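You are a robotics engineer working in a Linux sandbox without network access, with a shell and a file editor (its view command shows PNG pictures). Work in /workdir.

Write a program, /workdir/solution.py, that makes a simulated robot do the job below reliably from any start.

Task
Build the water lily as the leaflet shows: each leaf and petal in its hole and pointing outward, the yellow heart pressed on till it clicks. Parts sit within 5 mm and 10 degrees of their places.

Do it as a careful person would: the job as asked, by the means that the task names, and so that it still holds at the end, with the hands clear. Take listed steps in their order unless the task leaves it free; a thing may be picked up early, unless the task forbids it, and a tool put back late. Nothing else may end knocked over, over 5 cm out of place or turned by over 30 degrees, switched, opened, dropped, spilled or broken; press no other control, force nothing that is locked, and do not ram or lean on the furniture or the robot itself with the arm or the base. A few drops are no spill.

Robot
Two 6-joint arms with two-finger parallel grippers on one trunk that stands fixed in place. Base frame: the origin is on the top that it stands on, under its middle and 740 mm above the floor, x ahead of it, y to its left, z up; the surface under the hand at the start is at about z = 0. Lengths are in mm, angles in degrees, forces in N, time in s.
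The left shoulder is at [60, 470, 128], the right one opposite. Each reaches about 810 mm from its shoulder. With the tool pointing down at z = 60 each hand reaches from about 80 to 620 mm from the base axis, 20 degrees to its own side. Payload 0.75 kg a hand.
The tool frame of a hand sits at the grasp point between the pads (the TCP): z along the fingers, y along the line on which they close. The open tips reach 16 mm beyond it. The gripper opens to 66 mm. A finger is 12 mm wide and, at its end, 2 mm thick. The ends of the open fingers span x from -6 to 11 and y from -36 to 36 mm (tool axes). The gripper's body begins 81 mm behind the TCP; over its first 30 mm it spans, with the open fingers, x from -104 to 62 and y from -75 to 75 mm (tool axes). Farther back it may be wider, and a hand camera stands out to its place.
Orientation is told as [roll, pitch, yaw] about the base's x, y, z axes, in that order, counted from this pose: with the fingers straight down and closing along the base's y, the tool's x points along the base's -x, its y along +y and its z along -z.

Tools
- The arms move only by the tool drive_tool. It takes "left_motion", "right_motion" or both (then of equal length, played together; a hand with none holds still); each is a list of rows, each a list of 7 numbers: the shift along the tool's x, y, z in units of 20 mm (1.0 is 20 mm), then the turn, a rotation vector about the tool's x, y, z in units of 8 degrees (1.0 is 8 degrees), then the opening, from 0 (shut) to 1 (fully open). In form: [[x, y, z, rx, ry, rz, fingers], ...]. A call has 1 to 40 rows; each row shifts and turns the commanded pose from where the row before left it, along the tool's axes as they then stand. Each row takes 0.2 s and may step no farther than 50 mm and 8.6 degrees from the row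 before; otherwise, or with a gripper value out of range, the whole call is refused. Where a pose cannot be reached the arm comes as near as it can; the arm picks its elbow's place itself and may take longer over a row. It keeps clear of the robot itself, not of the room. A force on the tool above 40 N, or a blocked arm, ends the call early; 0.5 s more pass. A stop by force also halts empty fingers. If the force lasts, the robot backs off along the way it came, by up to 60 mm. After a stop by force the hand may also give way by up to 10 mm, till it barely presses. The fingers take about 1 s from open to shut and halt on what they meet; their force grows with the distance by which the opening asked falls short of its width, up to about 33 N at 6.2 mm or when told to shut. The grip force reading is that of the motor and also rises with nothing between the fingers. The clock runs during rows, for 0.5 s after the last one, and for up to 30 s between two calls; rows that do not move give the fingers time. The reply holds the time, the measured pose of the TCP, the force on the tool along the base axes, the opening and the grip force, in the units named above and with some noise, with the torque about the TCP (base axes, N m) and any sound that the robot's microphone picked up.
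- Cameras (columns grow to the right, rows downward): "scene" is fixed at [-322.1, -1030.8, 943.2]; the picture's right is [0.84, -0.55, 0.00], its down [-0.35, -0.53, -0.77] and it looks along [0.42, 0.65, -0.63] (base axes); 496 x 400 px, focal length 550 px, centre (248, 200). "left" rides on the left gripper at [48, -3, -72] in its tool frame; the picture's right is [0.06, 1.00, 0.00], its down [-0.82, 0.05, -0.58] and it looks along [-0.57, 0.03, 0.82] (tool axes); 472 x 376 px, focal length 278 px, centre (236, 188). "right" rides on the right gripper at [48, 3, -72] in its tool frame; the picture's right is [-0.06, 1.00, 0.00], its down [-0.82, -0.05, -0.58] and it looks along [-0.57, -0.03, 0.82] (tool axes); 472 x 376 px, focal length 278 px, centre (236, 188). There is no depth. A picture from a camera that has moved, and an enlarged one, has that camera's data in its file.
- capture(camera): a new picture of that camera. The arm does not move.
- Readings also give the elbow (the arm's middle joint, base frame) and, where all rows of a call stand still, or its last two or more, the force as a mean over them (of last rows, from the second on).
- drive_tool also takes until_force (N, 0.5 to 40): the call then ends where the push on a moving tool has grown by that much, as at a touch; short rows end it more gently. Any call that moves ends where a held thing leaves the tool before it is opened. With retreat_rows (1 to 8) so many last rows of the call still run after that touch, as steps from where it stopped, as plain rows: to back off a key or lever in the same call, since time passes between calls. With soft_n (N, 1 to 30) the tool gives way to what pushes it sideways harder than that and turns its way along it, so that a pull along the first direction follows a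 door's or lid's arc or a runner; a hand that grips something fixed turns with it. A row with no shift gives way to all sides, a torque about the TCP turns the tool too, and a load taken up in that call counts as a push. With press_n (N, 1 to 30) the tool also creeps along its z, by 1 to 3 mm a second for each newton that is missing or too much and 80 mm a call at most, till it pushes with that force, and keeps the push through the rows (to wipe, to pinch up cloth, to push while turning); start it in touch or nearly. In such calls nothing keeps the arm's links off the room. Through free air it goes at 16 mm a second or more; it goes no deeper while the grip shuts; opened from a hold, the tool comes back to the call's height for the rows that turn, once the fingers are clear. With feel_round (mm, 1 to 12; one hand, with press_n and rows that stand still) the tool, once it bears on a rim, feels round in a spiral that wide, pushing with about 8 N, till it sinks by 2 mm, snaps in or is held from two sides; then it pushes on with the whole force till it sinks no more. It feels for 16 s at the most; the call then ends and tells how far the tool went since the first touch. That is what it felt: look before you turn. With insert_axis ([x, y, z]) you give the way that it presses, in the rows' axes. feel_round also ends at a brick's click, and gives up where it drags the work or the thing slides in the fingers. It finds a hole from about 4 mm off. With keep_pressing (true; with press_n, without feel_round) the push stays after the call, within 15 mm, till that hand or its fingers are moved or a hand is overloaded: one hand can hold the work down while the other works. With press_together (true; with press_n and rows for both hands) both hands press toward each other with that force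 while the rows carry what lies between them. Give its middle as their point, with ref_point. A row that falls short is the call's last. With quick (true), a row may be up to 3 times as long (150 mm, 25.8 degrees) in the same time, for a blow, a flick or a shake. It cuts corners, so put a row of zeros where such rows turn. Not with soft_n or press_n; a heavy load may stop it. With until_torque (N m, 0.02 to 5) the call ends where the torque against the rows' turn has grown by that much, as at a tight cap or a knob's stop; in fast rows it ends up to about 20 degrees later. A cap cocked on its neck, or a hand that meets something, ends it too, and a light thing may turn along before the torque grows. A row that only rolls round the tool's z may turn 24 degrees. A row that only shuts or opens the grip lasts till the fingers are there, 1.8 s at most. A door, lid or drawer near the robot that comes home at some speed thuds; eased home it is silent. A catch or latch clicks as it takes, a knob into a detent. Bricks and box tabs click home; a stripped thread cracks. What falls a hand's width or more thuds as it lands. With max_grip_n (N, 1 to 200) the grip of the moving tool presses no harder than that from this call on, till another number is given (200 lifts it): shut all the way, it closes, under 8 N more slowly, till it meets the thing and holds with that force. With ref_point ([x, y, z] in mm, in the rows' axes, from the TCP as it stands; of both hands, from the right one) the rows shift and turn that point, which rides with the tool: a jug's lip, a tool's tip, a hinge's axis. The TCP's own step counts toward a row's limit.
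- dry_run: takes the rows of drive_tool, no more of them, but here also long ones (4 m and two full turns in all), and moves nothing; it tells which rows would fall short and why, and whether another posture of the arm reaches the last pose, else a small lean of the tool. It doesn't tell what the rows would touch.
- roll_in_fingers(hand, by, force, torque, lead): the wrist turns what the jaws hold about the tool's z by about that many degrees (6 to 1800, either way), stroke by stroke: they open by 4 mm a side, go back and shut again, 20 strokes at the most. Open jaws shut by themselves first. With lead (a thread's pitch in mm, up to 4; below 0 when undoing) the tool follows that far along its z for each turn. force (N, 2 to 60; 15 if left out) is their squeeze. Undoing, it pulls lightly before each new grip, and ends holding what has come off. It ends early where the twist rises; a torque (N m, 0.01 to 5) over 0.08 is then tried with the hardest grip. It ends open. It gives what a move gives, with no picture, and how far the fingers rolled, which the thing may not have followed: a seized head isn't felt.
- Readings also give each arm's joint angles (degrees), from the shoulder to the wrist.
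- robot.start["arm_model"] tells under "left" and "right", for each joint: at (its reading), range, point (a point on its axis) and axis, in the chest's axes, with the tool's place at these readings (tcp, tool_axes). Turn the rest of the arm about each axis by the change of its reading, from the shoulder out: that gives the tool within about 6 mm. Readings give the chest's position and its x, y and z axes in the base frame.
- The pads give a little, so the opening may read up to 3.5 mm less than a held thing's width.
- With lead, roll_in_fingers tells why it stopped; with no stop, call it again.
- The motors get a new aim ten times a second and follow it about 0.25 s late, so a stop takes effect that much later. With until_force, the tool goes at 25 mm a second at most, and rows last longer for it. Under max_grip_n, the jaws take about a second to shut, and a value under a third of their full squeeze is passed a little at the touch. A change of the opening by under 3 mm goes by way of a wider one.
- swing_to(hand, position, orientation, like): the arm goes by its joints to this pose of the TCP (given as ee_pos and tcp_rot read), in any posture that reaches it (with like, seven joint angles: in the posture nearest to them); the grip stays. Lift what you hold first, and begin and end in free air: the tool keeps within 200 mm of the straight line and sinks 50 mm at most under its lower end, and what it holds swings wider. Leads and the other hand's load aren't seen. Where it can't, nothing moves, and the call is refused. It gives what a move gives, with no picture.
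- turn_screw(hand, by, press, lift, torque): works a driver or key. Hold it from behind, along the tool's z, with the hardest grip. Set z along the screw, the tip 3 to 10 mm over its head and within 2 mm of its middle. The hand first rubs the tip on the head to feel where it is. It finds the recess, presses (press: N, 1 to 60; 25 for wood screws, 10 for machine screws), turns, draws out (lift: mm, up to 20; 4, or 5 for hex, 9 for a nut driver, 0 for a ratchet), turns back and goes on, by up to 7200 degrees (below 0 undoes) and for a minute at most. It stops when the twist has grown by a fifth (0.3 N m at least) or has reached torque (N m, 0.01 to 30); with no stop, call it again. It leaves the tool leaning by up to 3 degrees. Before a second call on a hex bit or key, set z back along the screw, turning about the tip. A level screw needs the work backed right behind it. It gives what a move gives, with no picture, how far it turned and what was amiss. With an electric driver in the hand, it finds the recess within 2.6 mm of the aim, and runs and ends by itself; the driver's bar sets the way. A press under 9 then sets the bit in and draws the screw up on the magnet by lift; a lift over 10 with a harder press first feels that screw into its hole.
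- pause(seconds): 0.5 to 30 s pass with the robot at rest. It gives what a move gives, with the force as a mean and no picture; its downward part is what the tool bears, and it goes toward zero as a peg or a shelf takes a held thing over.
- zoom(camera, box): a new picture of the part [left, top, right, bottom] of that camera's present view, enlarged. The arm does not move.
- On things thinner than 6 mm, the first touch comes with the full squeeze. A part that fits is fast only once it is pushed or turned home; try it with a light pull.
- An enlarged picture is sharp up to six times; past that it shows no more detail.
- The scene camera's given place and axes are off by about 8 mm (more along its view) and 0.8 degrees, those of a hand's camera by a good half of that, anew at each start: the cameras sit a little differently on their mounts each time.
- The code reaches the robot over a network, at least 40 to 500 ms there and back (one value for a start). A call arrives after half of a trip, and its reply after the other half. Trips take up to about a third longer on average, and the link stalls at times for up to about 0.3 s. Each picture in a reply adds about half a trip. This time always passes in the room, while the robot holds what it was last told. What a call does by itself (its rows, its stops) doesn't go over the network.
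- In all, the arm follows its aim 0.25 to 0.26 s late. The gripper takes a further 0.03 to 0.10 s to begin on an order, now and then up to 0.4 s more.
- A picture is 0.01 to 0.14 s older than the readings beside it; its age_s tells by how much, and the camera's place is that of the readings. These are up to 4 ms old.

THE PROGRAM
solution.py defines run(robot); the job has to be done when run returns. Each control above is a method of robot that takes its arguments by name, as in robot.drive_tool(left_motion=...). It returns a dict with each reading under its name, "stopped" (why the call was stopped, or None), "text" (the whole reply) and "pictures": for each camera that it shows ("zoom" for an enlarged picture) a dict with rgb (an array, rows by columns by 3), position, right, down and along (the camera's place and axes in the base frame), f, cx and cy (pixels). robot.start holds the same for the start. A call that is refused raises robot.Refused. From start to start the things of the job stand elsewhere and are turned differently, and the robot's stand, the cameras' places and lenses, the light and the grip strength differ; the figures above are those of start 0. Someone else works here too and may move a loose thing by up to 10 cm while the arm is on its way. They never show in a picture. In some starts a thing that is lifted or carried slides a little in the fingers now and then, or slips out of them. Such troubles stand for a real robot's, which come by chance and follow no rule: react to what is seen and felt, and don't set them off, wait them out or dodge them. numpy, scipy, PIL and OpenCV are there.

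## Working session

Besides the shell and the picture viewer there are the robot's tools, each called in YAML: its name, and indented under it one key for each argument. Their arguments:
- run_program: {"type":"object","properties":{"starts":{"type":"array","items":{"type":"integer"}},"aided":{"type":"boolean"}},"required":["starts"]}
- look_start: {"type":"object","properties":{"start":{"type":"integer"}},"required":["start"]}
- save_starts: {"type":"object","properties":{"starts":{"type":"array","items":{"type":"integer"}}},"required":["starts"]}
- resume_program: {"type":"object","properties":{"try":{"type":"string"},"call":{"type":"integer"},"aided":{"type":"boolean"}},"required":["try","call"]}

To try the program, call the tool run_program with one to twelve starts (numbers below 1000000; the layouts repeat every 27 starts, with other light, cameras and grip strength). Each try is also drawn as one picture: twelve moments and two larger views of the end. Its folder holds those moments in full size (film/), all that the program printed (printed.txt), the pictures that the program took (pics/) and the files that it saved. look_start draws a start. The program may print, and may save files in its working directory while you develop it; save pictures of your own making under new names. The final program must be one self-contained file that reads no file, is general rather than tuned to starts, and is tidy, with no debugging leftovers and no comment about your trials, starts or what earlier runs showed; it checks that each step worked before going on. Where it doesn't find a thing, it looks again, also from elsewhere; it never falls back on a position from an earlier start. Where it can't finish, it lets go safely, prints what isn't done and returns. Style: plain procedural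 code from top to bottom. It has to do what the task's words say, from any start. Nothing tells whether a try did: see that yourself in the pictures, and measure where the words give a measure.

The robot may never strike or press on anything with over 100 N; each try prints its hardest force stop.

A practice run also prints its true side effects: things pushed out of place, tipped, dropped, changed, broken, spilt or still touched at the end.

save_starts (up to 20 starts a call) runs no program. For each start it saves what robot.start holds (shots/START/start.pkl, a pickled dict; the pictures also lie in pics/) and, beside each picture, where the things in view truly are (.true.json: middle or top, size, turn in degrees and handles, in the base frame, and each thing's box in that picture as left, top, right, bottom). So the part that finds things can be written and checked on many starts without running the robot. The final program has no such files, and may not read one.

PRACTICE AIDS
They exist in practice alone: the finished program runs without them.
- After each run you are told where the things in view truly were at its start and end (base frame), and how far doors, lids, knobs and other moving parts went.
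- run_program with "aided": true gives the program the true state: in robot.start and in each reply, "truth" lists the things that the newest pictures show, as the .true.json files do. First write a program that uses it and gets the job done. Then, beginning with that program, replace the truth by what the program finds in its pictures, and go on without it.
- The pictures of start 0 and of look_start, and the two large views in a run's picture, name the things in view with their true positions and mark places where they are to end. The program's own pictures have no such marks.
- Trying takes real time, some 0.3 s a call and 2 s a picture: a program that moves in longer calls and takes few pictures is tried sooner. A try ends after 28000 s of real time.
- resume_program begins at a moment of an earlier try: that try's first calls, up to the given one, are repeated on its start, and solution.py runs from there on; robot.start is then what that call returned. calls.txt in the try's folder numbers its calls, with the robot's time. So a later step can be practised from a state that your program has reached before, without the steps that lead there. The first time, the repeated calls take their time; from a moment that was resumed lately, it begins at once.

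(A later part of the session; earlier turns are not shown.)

run_program:
  starts: [0,25,10,6,4,5,7,9,13,15,16,21]

```text
start 0: the program ran to its end; ended at 1554 s after 701 calls; force stops 0; side effects: none; picture: runs/013_start0/film.png
truly, at the start (base frame, mm): lily pad middle [367.0, -130.0, 23.0], turned -56.0 degrees; lily leaf middle [259.0, -464.0, 24.0], turned 11.0 degrees; lily leaf middle [429.0, -357.0, 13.0], turned 37.0 degrees; large petal middle [424.0, 17.0, 18.0], turned 125.0 degrees; large petal middle [314.0, 169.0, 11.0], turned -31.0 degrees; large petal middle [298.0, 281.0, 11.0], turned -84.0 degrees; large petal middle [146.0, 200.0, 3.0], turned -63.0 degrees; large petal middle [339.0, 434.0, 3.0], turned -40.0 degrees; small petal middle [209.0, -54.0, 4.0], turned -24.0 degrees; small petal middle [346.0, -545.0, 4.0], turned 41.0 degrees; small petal middle [221.0, -351.0, 8.0], turned -53.0 degrees; small petal middle [485.0, -268.0, 4.0], turned -39.0 degrees; small petal middle [220.0, -570.0, 4.0], turned 88.0 degrees; lily heart middle [426.0, 282.0, 26.0], turned -146.0 degrees; petal board middle [350.0, 170.0, 12.0], turned -85.0 degrees; leaf board middle [345.0, -395.0, 12.0], turned -90.0 degrees
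truly, at the end (base frame, mm): lily pad middle [368.0, -129.0, 23.0], turned -54.0 degrees; lily leaf middle [292.0, -183.0, 20.0], turned 126.0 degrees; lily leaf middle [397.0, -41.0, 20.0], turned -18.0 degrees; lily leaf middle [461.0, -130.0, 20.0], turned -90.0 degrees; large petal middle [292.0, -129.0, 28.0], turned 90.0 degrees; large petal middle [344.0, -201.0, 28.0], turned 162.0 degrees; large petal middle [429.0, -86.0, 28.0], turned -54.0 degrees; large petal middle [345.0, -58.0, 28.0], turned 18.0 degrees; large petal middle [428.0, -174.0, 28.0], turned -126.0 degrees; small petal middle [409.0, -129.0, 48.0], turned -91.0 degrees; small petal middle [334.0, -105.0, 48.0], turned 54.0 degrees; small petal middle [380.0, -168.0, 48.0], turned -162.0 degrees; small petal middle [381.0, -90.0, 48.0], turned -18.0 degrees; small petal middle [334.0, -153.0, 48.0], turned 126.0 degrees; lily heart middle [368.0, -129.0, 51.0], turned -69.0 degrees; leaf board middle [345.0, -395.0, 12.0], turned -90.0 degrees
The water lily is built.

start 25: the program ran to its end; ended at 1800 s after 733 calls; force stops 0; side effects: none; picture: runs/013_start25/film.png
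truly, at the start (base frame, mm): lily pad middle [388.0, 10.0, 23.0], turned -79.0 degrees; lily leaf middle [162.0, -228.0, 5.0], turned -133.0 degrees; lily leaf middle [502.0, -240.0, 5.0], turned -7.0 degrees; lily leaf middle [208.0, -220.0, 16.0], turned -81.0 degrees; large petal middle [141.0, 85.0, 3.0], turned 146.0 degrees; large petal middle [270.0, 396.0, 8.0], turned -58.0 degrees; large petal middle [21.0, 216.0, 3.0], turned 83.0 degrees; large petal middle [294.0, 194.0, 11.0], turned 0.0 degrees; large petal middle [467.0, 392.0, 8.0], turned -94.0 degrees; small petal middle [208.0, -122.0, 4.0], turned 88.0 degrees; small petal middle [456.0, -133.0, 4.0], turned -91.0 degrees; small petal middle [454.0, -316.0, 9.0], turned -80.0 degrees; small petal middle [256.0, -507.0, 4.0], turned 152.0 degrees; lily heart middle [239.0, 86.0, 18.0], turned -75.0 degrees; petal board middle [345.0, 275.0, 12.0], turned -90.0 degrees; leaf board middle [345.0, -295.0, 12.0], turned -90.0 degrees
truly, at the end (base frame, mm): lily pad middle [389.0, 10.0, 23.0], turned -78.0 degrees; lily leaf middle [298.0, -9.0, 20.0], turned 102.0 degrees; lily leaf middle [452.0, 79.0, 20.0], turned -42.0 degrees; lily leaf middle [474.0, -28.0, 20.0], turned -114.0 degrees; large petal middle [339.0, -46.0, 28.0], turned 138.0 degrees; large petal middle [463.0, 25.0, 28.0], turned -78.0 degrees; large petal middle [398.0, 85.0, 28.0], turned -6.0 degrees; large petal middle [321.0, 41.0, 28.0], turned 66.0 degrees; large petal middle [427.0, -55.0, 28.0], turned -150.0 degrees; small petal middle [417.0, 40.0, 48.0], turned -42.0 degrees; small petal middle [349.0, 1.0, 48.0], turned 102.0 degrees; small petal middle [385.0, -31.0, 48.0], turned 174.0 degrees; small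 petal middle [369.0, 46.0, 48.0], turned 30.0 degrees; small petal middle [427.0, -7.0, 48.0], turned -114.0 degrees; lily heart middle [389.0, 10.0, 51.0], turned 31.0 degrees; leaf board middle [345.0, -295.0, 12.0], turned -90.0 degrees
The water lily is built.

start 10: the program ran to its end; ended at 1832 s after 766 calls; force stops 1, the hardest at 40 N; side effects: none; picture: runs/013_start10/film.png
truly, at the start (base frame, mm): lily pad middle [364.0, 159.0, 23.0], turned 151.0 degrees; lily leaf middle [177.0, -47.0, 5.0], turned 17.0 degrees; lily leaf middle [214.0, -371.0, 5.0], turned 107.0 degrees; lily leaf middle [304.0, -93.0, 13.0], turned -109.0 degrees; large petal middle [457.0, 402.0, 8.0], turned -53.0 degrees; large petal middle [317.0, 611.0, 3.0], turned -54.0 degrees; large petal middle [457.0, 496.0, 8.0], turned -65.0 degrees; large petal middle [196.0, 184.0, 3.0], turned -161.0 degrees; large petal middle [218.0, 362.0, 17.0], turned 91.0 degrees; small petal middle [207.0, -203.0, 4.0], turned -166.0 degrees; small petal middle [220.0, 53.0, 4.0], turned -176.0 degrees; small petal middle [443.0, -317.0, 4.0], turned -175.0 degrees; small petal middle [467.0, -76.0, 9.0], turned -80.0 degrees; small petal middle [290.0, -276.0, 8.0], turned 28.0 degrees; lily heart middle [189.0, 290.0, 18.0], turned 124.0 degrees; leaf board middle [345.0, -145.0, 12.0], turned -90.0 degrees
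truly, at the end (base frame, mm): lily pad middle [370.0, 157.0, 23.0], turned 150.0 degrees; lily leaf middle [417.0, 237.0, 20.0], turned -30.0 degrees; lily leaf middle [379.0, 64.0, 20.0], turned -174.0 degrees; lily leaf middle [285.0, 119.0, 20.0], turned 114.0 degrees; large petal middle [439.0, 187.0, 28.0], turned -66.0 degrees; large petal middle [362.0, 232.0, 28.0], turned 6.0 degrees; large petal middle [332.0, 92.0, 28.0], turned 150.0 degrees; large petal middle [296.0, 173.0, 28.0], turned 78.0 degrees; large petal middle [420.0, 101.0, 28.0], turned -138.0 degrees; small petal middle [410.0, 148.0, 48.0], turned -102.0 degrees; small petal middle [391.0, 192.0, 48.0], turned -30.0 degrees; small petal middle [333.0, 140.0, 48.0], turned 114.0 degrees; small petal middle [343.0, 187.0, 48.0], turned 42.0 degrees; small petal middle [374.0, 116.0, 48.0], turned -174.0 degrees; lily heart middle [370.0, 157.0, 51.0], turned -154.0 degrees; petal board middle [353.0, 410.0, 12.0], turned -89.0 degrees
The water lily is built.

start 6: the program ran to its end; ended at 1371 s after 655 calls; force stops 0; side effects: none; picture: runs/013_start6/film.png
truly, at the start (base frame, mm): lily pad middle [379.0, 45.0, 23.0], turned 95.0 degrees; lily leaf middle [354.0, -245.0, 13.0], turned 102.0 degrees; lily leaf middle [440.0, -375.0, 9.0], turned 157.0 degrees; lily leaf middle [511.0, -173.0, 12.0], turned 164.0 degrees; large petal middle [178.0, 324.0, 3.0], turned 170.0 degrees; large petal middle [165.0, 57.0, 3.0], turned 171.0 degrees; large petal middle [142.0, 163.0, 3.0], turned 107.0 degrees; large petal middle [444.0, 396.0, 11.0], turned -105.0 degrees; large petal middle [219.0, 453.0, 3.0], turned 93.0 degrees; small petal middle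 [170.0, -306.0, 4.0], turned 131.0 degrees; small petal middle [280.0, -397.0, 12.0], turned -74.0 degrees; small petal middle [311.0, -441.0, 4.0], turned -115.0 degrees; small petal middle [247.0, -2.0, 4.0], turned -61.0 degrees; small petal middle [199.0, -106.0, 4.0], turned 121.0 degrees; lily heart middle [417.0, 184.0, 18.0], turned -7.0 degrees; leaf board middle [345.0, -245.0, 12.0], turned -90.0 degrees
truly, at the end (base frame, mm): lily pad middle [379.0, 45.0, 23.0], turned 97.0 degrees; lily leaf middle [471.0, 56.0, 20.0], turned -83.0 degrees; lily leaf middle [310.0, -18.0, 20.0], turned 133.0 degrees; lily leaf middle [297.0, 91.0, 20.0], turned 61.0 degrees; large petal middle [304.0, 37.0, 28.0], turned 97.0 degrees; large petal middle [434.0, 96.0, 28.0], turned -47.0 degrees; large petal middle [444.0, 8.0, 28.0], turned -119.0 degrees; large petal middle [364.0, -28.0, 28.0], turned 169.0 degrees; large petal middle [347.0, 114.0, 28.0], turned 25.0 degrees; small petal middle [349.0, 18.0, 48.0], turned 133.0 degrees; small petal middle [343.0, 65.0, 48.0], turned 61.0 degrees; small petal middle [387.0, 86.0, 48.0], turned -11.0 degrees; small petal middle [419.0, 50.0, 48.0], turned -83.0 degrees; small petal middle [396.0, 8.0, 48.0], turned -155.0 degrees; lily heart middle [379.0, 45.0, 51.0], turned 58.0 degrees; petal board middle [373.0, 339.0, 12.0], turned -91.0 degrees
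The water lily is built.

start 4: the program ran to its end; ended at 887 s after 410 calls; force stops 0; side effects: none; picture: runs/013_start4/film.png
truly, at the start (base frame, mm): lily pad middle [375.0, 144.0, 23.0], turned 99.0 degrees; lily leaf middle [427.0, -352.0, 5.0], turned -6.0 degrees; lily leaf middle [438.0, -151.0, 13.0], turned 7.0 degrees; lily leaf middle [264.0, -381.0, 5.0], turned 120.0 degrees; large petal middle [412.0, 475.0, 11.0], turned 93.0 degrees; large petal middle [66.0, 338.0, 3.0], turned 100.0 degrees; large petal middle [273.0, 282.0, 18.0], turned 72.0 degrees; large petal middle [309.0, 371.0, 11.0], turned 149.0 degrees; large petal middle [417.0, -9.0, 3.0], turned 103.0 degrees; small petal middle [182.0, 177.0, 4.0], turned 24.0 degrees; small petal middle [458.0, -60.0, 4.0], turned 46.0 degrees; small petal middle [229.0, -55.0, 8.0], turned -166.0 degrees; small petal middle [175.0, -291.0, 4.0], turned 75.0 degrees; small petal middle [300.0, -66.0, 9.0], turned 30.0 degrees; lily heart middle [435.0, 543.0, 18.0], turned 166.0 degrees; leaf board middle [345.0, -195.0, 12.0], turned -90.0 degrees
truly, at the end (base frame, mm): lily pad middle [373.0, 145.0, 23.0], turned 100.0 degrees; lily leaf middle [308.0, 78.0, 20.0], turned 136.0 degrees; lily leaf middle [289.0, 186.0, 20.0], turned 64.0 degrees; lily leaf middle [464.0, 161.0, 20.0], turned -80.0 degrees; large petal middle [338.0, 211.0, 28.0], turned 28.0 degrees; large petal middle [66.0, 338.0, 3.0], turned 100.0 degrees; large petal middle [425.0, 199.0, 28.0], turned -44.0 degrees; large petal middle [299.0, 132.0, 28.0], turned 100.0 degrees; large petal middle [440.0, 111.0, 28.0], turned -116.0 degrees; small petal middle [182.0, 177.0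, 4.0], turned 24.0 degrees; small petal middle [458.0, -60.0, 4.0], turned 46.0 degrees; small petal middle [229.0, -55.0, 8.0], turned -166.0 degrees; small petal middle [175.0, -291.0, 4.0], turned 75.0 degrees; small petal middle [300.0, -66.0, 9.0], turned 30.0 degrees; lily heart middle [435.0, 543.0, 18.0], turned 166.0 degrees; petal board middle [345.0, 375.0, 12.0], turned -90.0 degrees
Not done: 1 x large petal not in place, 5 x small petal not in place, 1 x heart not in place, the heart has not clicked.

start 5: the program ran to its end; ended at 1444 s after 610 calls; force stops 0; side effects: none; picture: runs/013_start5/film.png
truly, at the start (base frame, mm): lily pad middle [239.0, -3.0, 23.0], turned -142.0 degrees; lily leaf middle [216.0, -461.0, 5.0], turned 84.0 degrees; lily leaf middle [377.0, -343.0, 20.0], turned 83.0 degrees; lily leaf middle [585.0, -290.0, 5.0], turned 170.0 degrees; large petal middle [310.0, 156.0, 8.0], turned -163.0 degrees; large petal middle [95.0, 227.0, 3.0], turned -42.0 degrees; large petal middle [416.0, 410.0, 4.0], turned -74.0 degrees; large petal middle [435.0, 176.0, 7.0], turned 71.0 degrees; large petal middle [330.0, 424.0, 3.0], turned -101.0 degrees; small petal middle [274.0, -156.0, 4.0], turned 92.0 degrees; small petal middle [425.0, -147.0, 8.0], turned 161.0 degrees; small petal middle [196.0, -337.0, 4.0], turned -156.0 degrees; small petal middle [411.0, -231.0, 12.0], turned -19.0 degrees; small petal middle [393.0, -417.0, 8.0], turned -42.0 degrees; lily heart middle [329.0, 251.0, 26.0], turned -15.0 degrees; petal board middle [345.0, 275.0, 12.0], turned -90.0 degrees
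truly, at the end (base frame, mm): lily pad middle [239.0, -2.0, 23.0], turned -142.0 degrees; lily leaf middle [328.0, -28.0, 20.0], turned -106.0 degrees; lily leaf middle [182.0, 72.0, 20.0], turned 38.0 degrees; lily leaf middle [242.0, -95.0, 20.0], turned -178.0 degrees; large petal middle [237.0, 73.0, 28.0], turned 2.0 degrees; large petal middle [167.0, 19.0, 28.0], turned 74.0 degrees; large petal middle [310.0, 23.0, 28.0], turned -70.0 degrees; large petal middle [285.0, -62.0, 28.0], turned -142.0 degrees; large petal middle [196.0, -64.0, 28.0], turned 146.0 degrees; small petal middle [262.0, 32.0, 48.0], turned -34.0 degrees; small petal middle [214.0, 30.0, 48.0], turned 38.0 degrees; small petal middle [240.0, -43.0, 48.0], turned -178.0 degrees; small petal middle [278.0, -14.0, 48.0], turned -106.0 degrees; small petal middle [200.0, -16.0, 48.0], turned 110.0 degrees; lily heart middle [239.0, -2.0, 51.0], turned 124.0 degrees; leaf board middle [345.0, -295.0, 12.0], turned -90.0 degrees
The water lily is built.

start 7: the program ran to its end; ended at 1340 s after 572 calls; force stops 0; side effects: none; picture: runs/013_start7/film.png
truly, at the start (base frame, mm): lily pad middle [324.0, 43.0, 23.0], turned -7.0 degrees; lily leaf middle [447.0, -142.0, 5.0], turned -100.0 degrees; lily leaf middle [355.0, -281.0, 20.0], turned -32.0 degrees; lily leaf middle [447.0, -326.0, 9.0], turned -81.0 degrees; large petal middle [443.0, 333.0, 7.0], turned 126.0 degrees; large petal middle [213.0, 471.0, 3.0], turned 56.0 degrees; large petal middle [148.0, 51.0, 3.0], turned 150.0 degrees; large petal middle [474.0, 245.0, 8.0], turned -105.0 degrees; small petal middle [201.0, -92.0, 4.0], turned -129.0 degrees; small petal middle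 [213.0, -388.0, 8.0], turned -112.0 degrees; small petal middle [361.0, -121.0, 4.0], turned 4.0 degrees; small petal middle [270.0, -319.0, 21.0], turned 95.0 degrees; small petal middle [379.0, -430.0, 8.0], turned 36.0 degrees; lily heart middle [151.0, 189.0, 18.0], turned -113.0 degrees; leaf board middle [345.0, -295.0, 12.0], turned -90.0 degrees; petal board middle [345.0, 275.0, 12.0], turned -90.0 degrees
truly, at the end (base frame, mm): lily pad middle [324.0, 44.0, 23.0], turned -6.0 degrees; lily leaf middle [314.0, -49.0, 20.0], turned 174.0 degrees; lily leaf middle [278.0, 125.0, 20.0], turned 30.0 degrees; lily leaf middle [387.0, 113.0, 20.0], turned -42.0 degrees; large petal middle [361.0, -22.0, 28.0], turned -150.0 degrees; large petal middle [255.0, 74.0, 28.0], turned 66.0 degrees; large petal middle [398.0, 59.0, 28.0], turned -78.0 degrees; large petal middle [332.0, 118.0, 28.0], turned -6.0 degrees; large petal middle [274.0, -12.0, 28.0], turned 138.0 degrees; small petal middle [320.0, 3.0, 48.0], turned 174.0 degrees; small petal middle [361.0, 27.0, 48.0], turned -114.0 degrees; small petal middle [284.0, 35.0, 48.0], turned 102.0 degrees; small petal middle [352.0, 74.0, 48.0], turned -42.0 degrees; small petal middle [304.0, 79.0, 48.0], turned 30.0 degrees; lily heart middle [324.0, 44.0, 51.0], turned 76.0 degrees; leaf board middle [345.0, -295.0, 12.0], turned -90.0 degrees
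The water lily is built.

start 9: the program ran to its end; ended at 1533 s after 665 calls; force stops 0; side effects: none; picture: runs/013_start9/film.png
truly, at the start (base frame, mm): lily pad middle [305.0, 140.0, 23.0], turned -89.0 degrees; lily leaf middle [163.0, 179.0, 5.0], turned 27.0 degrees; lily leaf middle [344.0, -259.0, 10.0], turned 149.0 degrees; lily leaf middle [317.0, -155.0, 24.0], turned 8.0 degrees; large petal middle [183.0, 376.0, 8.0], turned 101.0 degrees; large petal middle [117.0, 293.0, 3.0], turned 56.0 degrees; large petal middle [389.0, 287.0, 7.0], turned 51.0 degrees; small petal middle [265.0, -33.0, 8.0], turned 171.0 degrees; small petal middle [380.0, -18.0, 9.0], turned -40.0 degrees; small petal middle [192.0, 38.0, 4.0], turned -148.0 degrees; small petal middle [281.0, -324.0, 4.0], turned -74.0 degrees; small petal middle [163.0, -236.0, 8.0], turned -113.0 degrees; lily heart middle [416.0, 57.0, 18.0], turned 177.0 degrees; leaf board middle [295.0, -145.0, 12.0], turned -90.0 degrees; lily leaflet middle [574.0, 26.0, 133.0], turned -93.0 degrees; petal board middle [295.0, 425.0, 12.0], turned -90.0 degrees
truly, at the end (base frame, mm): lily pad middle [306.0, 139.0, 23.0], turned -89.0 degrees; lily leaf middle [213.0, 137.0, 20.0], turned 91.0 degrees; lily leaf middle [381.0, 196.0, 20.0], turned -53.0 degrees; lily leaf middle [384.0, 87.0, 21.0], turned -123.0 degrees; large petal middle [244.0, 182.0, 28.0], turned 55.0 degrees; large petal middle [332.0, 68.0, 28.0], turned -161.0 degrees; large petal middle [328.0, 211.0, 28.0], turned -17.0 degrees; large petal middle [382.0, 141.0, 28.0], turned -89.0 degrees; large petal middle [247.0, 93.0, 28.0], turned 127.0 degrees; small petal middle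 [340.0, 116.0, 48.0], turned -124.0 degrees; small petal middle [339.0, 164.0, 48.0], turned -53.0 degrees; small petal middle [266.0, 138.0, 48.0], turned 92.0 degrees; small petal middle [295.0, 100.0, 48.0], turned 165.0 degrees; small petal middle [293.0, 178.0, 48.0], turned 19.0 degrees; lily heart middle [306.0, 139.0, 51.0], turned 52.0 degrees; petal board middle [295.0, 425.0, 12.0], turned -90.0 degrees
The water lily is built.

start 13: the program ran to its end; ended at 1432 s after 661 calls; force stops 0; side effects: none; picture: runs/013_start13/film.png
truly, at the start (base frame, mm): lily pad middle [219.0, 5.0, 23.0], turned -6.0 degrees; lily leaf middle [72.0, -186.0, 5.0], turned 16.0 degrees; lily leaf middle [303.0, -497.0, 5.0], turned -171.0 degrees; lily leaf middle [212.0, -175.0, 9.0], turned 74.0 degrees; large petal middle [391.0, 485.0, 3.0], turned -59.0 degrees; large petal middle [286.0, 190.0, 26.0], turned 91.0 degrees; large petal middle [96.0, 218.0, 3.0], turned 58.0 degrees; large petal middle [478.0, 86.0, 3.0], turned -16.0 degrees; large petal middle [337.0, 164.0, 7.0], turned 42.0 degrees; small petal middle [405.0, -50.0, 4.0], turned 8.0 degrees; small petal middle [355.0, 65.0, 4.0], turned 38.0 degrees; small petal middle [327.0, -325.0, 12.0], turned 47.0 degrees; small petal middle [300.0, -141.0, 4.0], turned 95.0 degrees; small petal middle [208.0, -245.0, 8.0], turned -91.0 degrees; leaf board middle [345.0, -295.0, 12.0], turned -90.0 degrees; petal board middle [345.0, 275.0, 12.0], turned -90.0 degrees
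truly, at the end (base frame, mm): lily pad middle [220.0, 1.0, 23.0], turned -4.0 degrees; lily leaf middle [213.0, -92.0, 20.0], turned 176.0 degrees; lily leaf middle [171.0, 80.0, 20.0], turned 32.0 degrees; large petal middle [259.0, -63.0, 28.0], turned -148.0 degrees; large petal middle [171.0, -57.0, 28.0], turned 140.0 degrees; large petal middle [293.0, 18.0, 28.0], turned -76.0 degrees; large petal middle [150.0, 29.0, 28.0], turned 68.0 degrees; large petal middle [225.0, 76.0, 28.0], turned -4.0 degrees; small petal middle [217.0, -40.0, 48.0], turned 176.0 degrees; small petal middle [257.0, -15.0, 48.0], turned -112.0 degrees; small petal middle [198.0, 36.0, 48.0], turned 32.0 degrees; small petal middle [180.0, -9.0, 48.0], turned 104.0 degrees; small petal middle [247.0, 32.0, 48.0], turned -41.0 degrees; lily heart middle [220.0, 1.0, 51.0], turned 161.0 degrees; leaf board middle [345.0, -295.0, 12.0], turned -90.0 degrees; petal board middle [345.0, 275.0, 12.0], turned -90.0 degrees
The water lily is built.

start 15: the program ran to its end; ended at 1462 s after 640 calls; force stops 0; side effects: none; picture: runs/013_start15/film.png
truly, at the start (base frame, mm): lily pad middle [212.0, 70.0, 23.0], turned -14.0 degrees; lily leaf middle [364.0, 110.0, 5.0], turned -2.0 degrees; lily leaf middle [494.0, -125.0, 16.0], turned 118.0 degrees; lily leaf middle [459.0, -229.0, 13.0], turned 8.0 degrees; large petal middle [228.0, 453.0, 3.0], turned -165.0 degrees; large petal middle [464.0, 324.0, 11.0], turned -29.0 degrees; large petal middle [175.0, 343.0, 3.0], turned 41.0 degrees; large petal middle [476.0, 127.0, 3.0], turned -42.0 degrees; large petal middle [289.0, 251.0, 9.0], turned 32.0 degrees; small petal middle [362.0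, -147.0, 19.0], turned -154.0 degrees; small petal middle [313.0, -227.0, 22.0], turned 157.0 degrees; small petal middle [157.0, -113.0, 4.0], turned 60.0 degrees; small petal middle [168.0, -294.0, 4.0], turned 60.0 degrees; small petal middle [431.0, 16.0, 4.0], turned -58.0 degrees; lily heart middle [379.0, 489.0, 26.0], turned -162.0 degrees; leaf board middle [361.0, -208.0, 12.0], turned -87.0 degrees
truly, at the end (base frame, mm): lily pad middle [212.0, 71.0, 23.0], turned -14.0 degrees; lily leaf middle [190.0, -20.0, 20.0], turned 166.0 degrees; lily leaf middle [282.0, 131.0, 20.0], turned -50.0 degrees; lily leaf middle [176.0, 157.0, 20.0], turned 22.0 degrees; large petal middle [154.0, 22.0, 28.0], turned 130.0 degrees; large petal middle [240.0, 1.0, 28.0], turned -158.0 degrees; large petal middle [148.0, 110.0, 28.0], turned 58.0 degrees; large petal middle [287.0, 76.0, 28.0], turned -86.0 degrees; large petal middle [229.0, 144.0, 28.0], turned -14.0 degrees; small petal middle [246.0, 49.0, 48.0], turned -121.0 degrees; small petal middle [171.0, 67.0, 48.0], turned 94.0 degrees; small petal middle [202.0, 31.0, 48.0], turned 166.0 degrees; small petal middle [243.0, 97.0, 48.0], turned -50.0 degrees; small petal middle [196.0, 109.0, 48.0], turned 22.0 degrees; lily heart middle [212.0, 71.0, 51.0], turned -178.0 degrees; petal board middle [385.0, 372.0, 12.0], turned -86.0 degrees
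The water lily is built.

start 16: the program ran to its end; ended at 1503 s after 630 calls; force stops 0; side effects: none; picture: runs/013_start16/film.png
truly, at the start (base frame, mm): lily pad middle [188.0, 104.0, 23.0], turned -79.0 degrees; lily leaf middle [271.0, -83.0, 13.0], turned -171.0 degrees; lily leaf middle [384.0, -124.0, 13.0], turned -22.0 degrees; lily leaf middle [-3.0, -136.0, 5.0], turned 107.0 degrees; large petal middle [410.0, 338.0, 8.0], turned -112.0 degrees; large petal middle [396.0, 265.0, 3.0], turned -79.0 degrees; large petal middle [124.0, 240.0, 3.0], turned -158.0 degrees; large petal middle [404.0, 469.0, 8.0], turned -66.0 degrees; large petal middle [367.0, 590.0, 3.0], turned -78.0 degrees; small petal middle [346.0, -239.0, 17.0], turned 142.0 degrees; small petal middle [374.0, 29.0, 4.0], turned 35.0 degrees; small petal middle [217.0, -167.0, 21.0], turned 119.0 degrees; small petal middle [277.0, -265.0, 16.0], turned -75.0 degrees; small petal middle [365.0, -321.0, 4.0], turned -85.0 degrees; lily heart middle [316.0, 508.0, 26.0], turned -96.0 degrees; leaf board middle [295.0, -145.0, 12.0], turned -90.0 degrees
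truly, at the end (base frame, mm): lily pad middle [190.0, 109.0, 23.0], turned -80.0 degrees; lily leaf middle [98.0, 92.0, 20.0], turned 100.0 degrees; lily leaf middle [274.0, 69.0, 20.0], turned -116.0 degrees; lily leaf middle [254.0, 177.0, 20.0], turned -44.0 degrees; large petal middle [199.0, 184.0, 28.0], turned -8.0 degrees; large petal middle [122.0, 142.0, 28.0], turned 64.0 degrees; large petal middle [138.0, 55.0, 28.0], turned 136.0 degrees; large petal middle [264.0, 123.0, 28.0], turned -80.0 degrees; large petal middle [225.0, 43.0, 28.0], turned -152.0 degrees; small petal middle [150.0, 102.0, 48.0], turned 101.0 degrees; small petal middle [184.0, 68.0, 48.0], turned 173.0 degrees; small petal middle [218.0, 139.0, 48.0], turned -44.0 degrees; small petal middle [227.0, 92.0, 48.0], turned -115.0 degrees; small petal middle [170.0, 145.0, 48.0], turned 29.0 degrees; lily heart middle [190.0, 109.0, 51.0], turned -152.0 degrees; petal board middle [295.0, 425.0, 12.0], turned -90.0 degrees
The water lily is built.

start 21: the program ran to its end; ended at 2635 s after 1020 calls; force stops 0; side effects: none; picture: runs/013_start21/film.png
truly, at the start (base frame, mm): lily pad middle [352.0, 150.0, 23.0], turned 96.0 degrees; lily leaf middle [252.0, -288.0, 5.0], turned -34.0 degrees; lily leaf middle [122.0, -19.0, 5.0], turned -61.0 degrees; lily leaf middle [383.0, 20.0, 19.0], turned 88.0 degrees; large petal middle [427.0, 391.0, 14.0], turned 96.0 degrees; large petal middle [187.0, 385.0, 3.0], turned 177.0 degrees; large petal middle [388.0, 309.0, 3.0], turned 0.0 degrees; large petal middle [202.0, 485.0, 3.0], turned -122.0 degrees; small petal middle [214.0, 14.0, 9.0], turned 110.0 degrees; small petal middle [185.0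, 139.0, 4.0], turned 17.0 degrees; small petal middle [293.0, -64.0, 12.0], turned 6.0 degrees; small petal middle [389.0, -250.0, 4.0], turned -109.0 degrees; small petal middle [273.0, 53.0, 12.0], turned -96.0 degrees; lily heart middle [256.0, 280.0, 18.0], turned -99.0 degrees; leaf board middle [336.0, -91.0, 12.0], turned -89.0 degrees; lily leaflet middle [625.0, 161.0, 133.0], turned -91.0 degrees
truly, at the end (base frame, mm): lily pad middle [349.0, 104.0, 23.0], turned 102.0 degrees; lily leaf middle [286.0, 35.0, 21.0], turned 135.0 degrees; lily leaf middle [264.0, 141.0, 20.0], turned 66.0 degrees; lily leaf middle [440.0, 124.0, 20.0], turned -78.0 degrees; large petal middle [341.0, 29.0, 28.0], turned 174.0 degrees; large petal middle [311.0, 168.0, 28.0], turned 30.0 degrees; large petal middle [399.0, 160.0, 28.0], turned -42.0 degrees; large petal middle [418.0, 73.0, 28.0], turned -114.0 degrees; large petal middle [275.0, 88.0, 28.0], turned 102.0 degrees; small petal middle [353.0, 144.0, 48.0], turned -6.0 degrees; small petal middle [321.0, 73.0, 48.0], turned 138.0 degrees; small petal middle [389.0, 113.0, 48.0], turned -77.0 degrees; small petal middle [369.0, 69.0, 48.0], turned -150.0 degrees; small petal middle [280.0, 44.0, 16.0], turned -121.0 degrees; lily heart middle [256.0, 280.0, 18.0], turned -99.0 degrees; petal board middle [378.0, 517.0, 12.0], turned -97.0 degrees
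Not done: 1 x small petal not in place, 1 x heart not in place, the heart has not clicked.
```

```bash
cd /workdir; ls; wc -l src/*; ls runs | tail -15
```

```text
dev
pics
runs
shots
solution.py
src
start0
tmp
   96 src/a_base.py
  224 src/b_models.py
  156 src/c_vision.py
  106 src/d_arm.py
  118 src/e_room.py
  133 src/f_motion.py
   87 src/g_look.py
   96 src/h_calib.py
  137 src/i_survey.py
  138 src/j_parts.py
  142 src/k_plan.py
  215 src/l_handle.py
   94 src/z_run.py
 1742 total
012_start3
012_start6
012_start8
013_start0
013_start10
013_start13
013_start15
013_start16
013_start21
013_start25
013_start4
013_start5
013_start6
013_start7
013_start9
```

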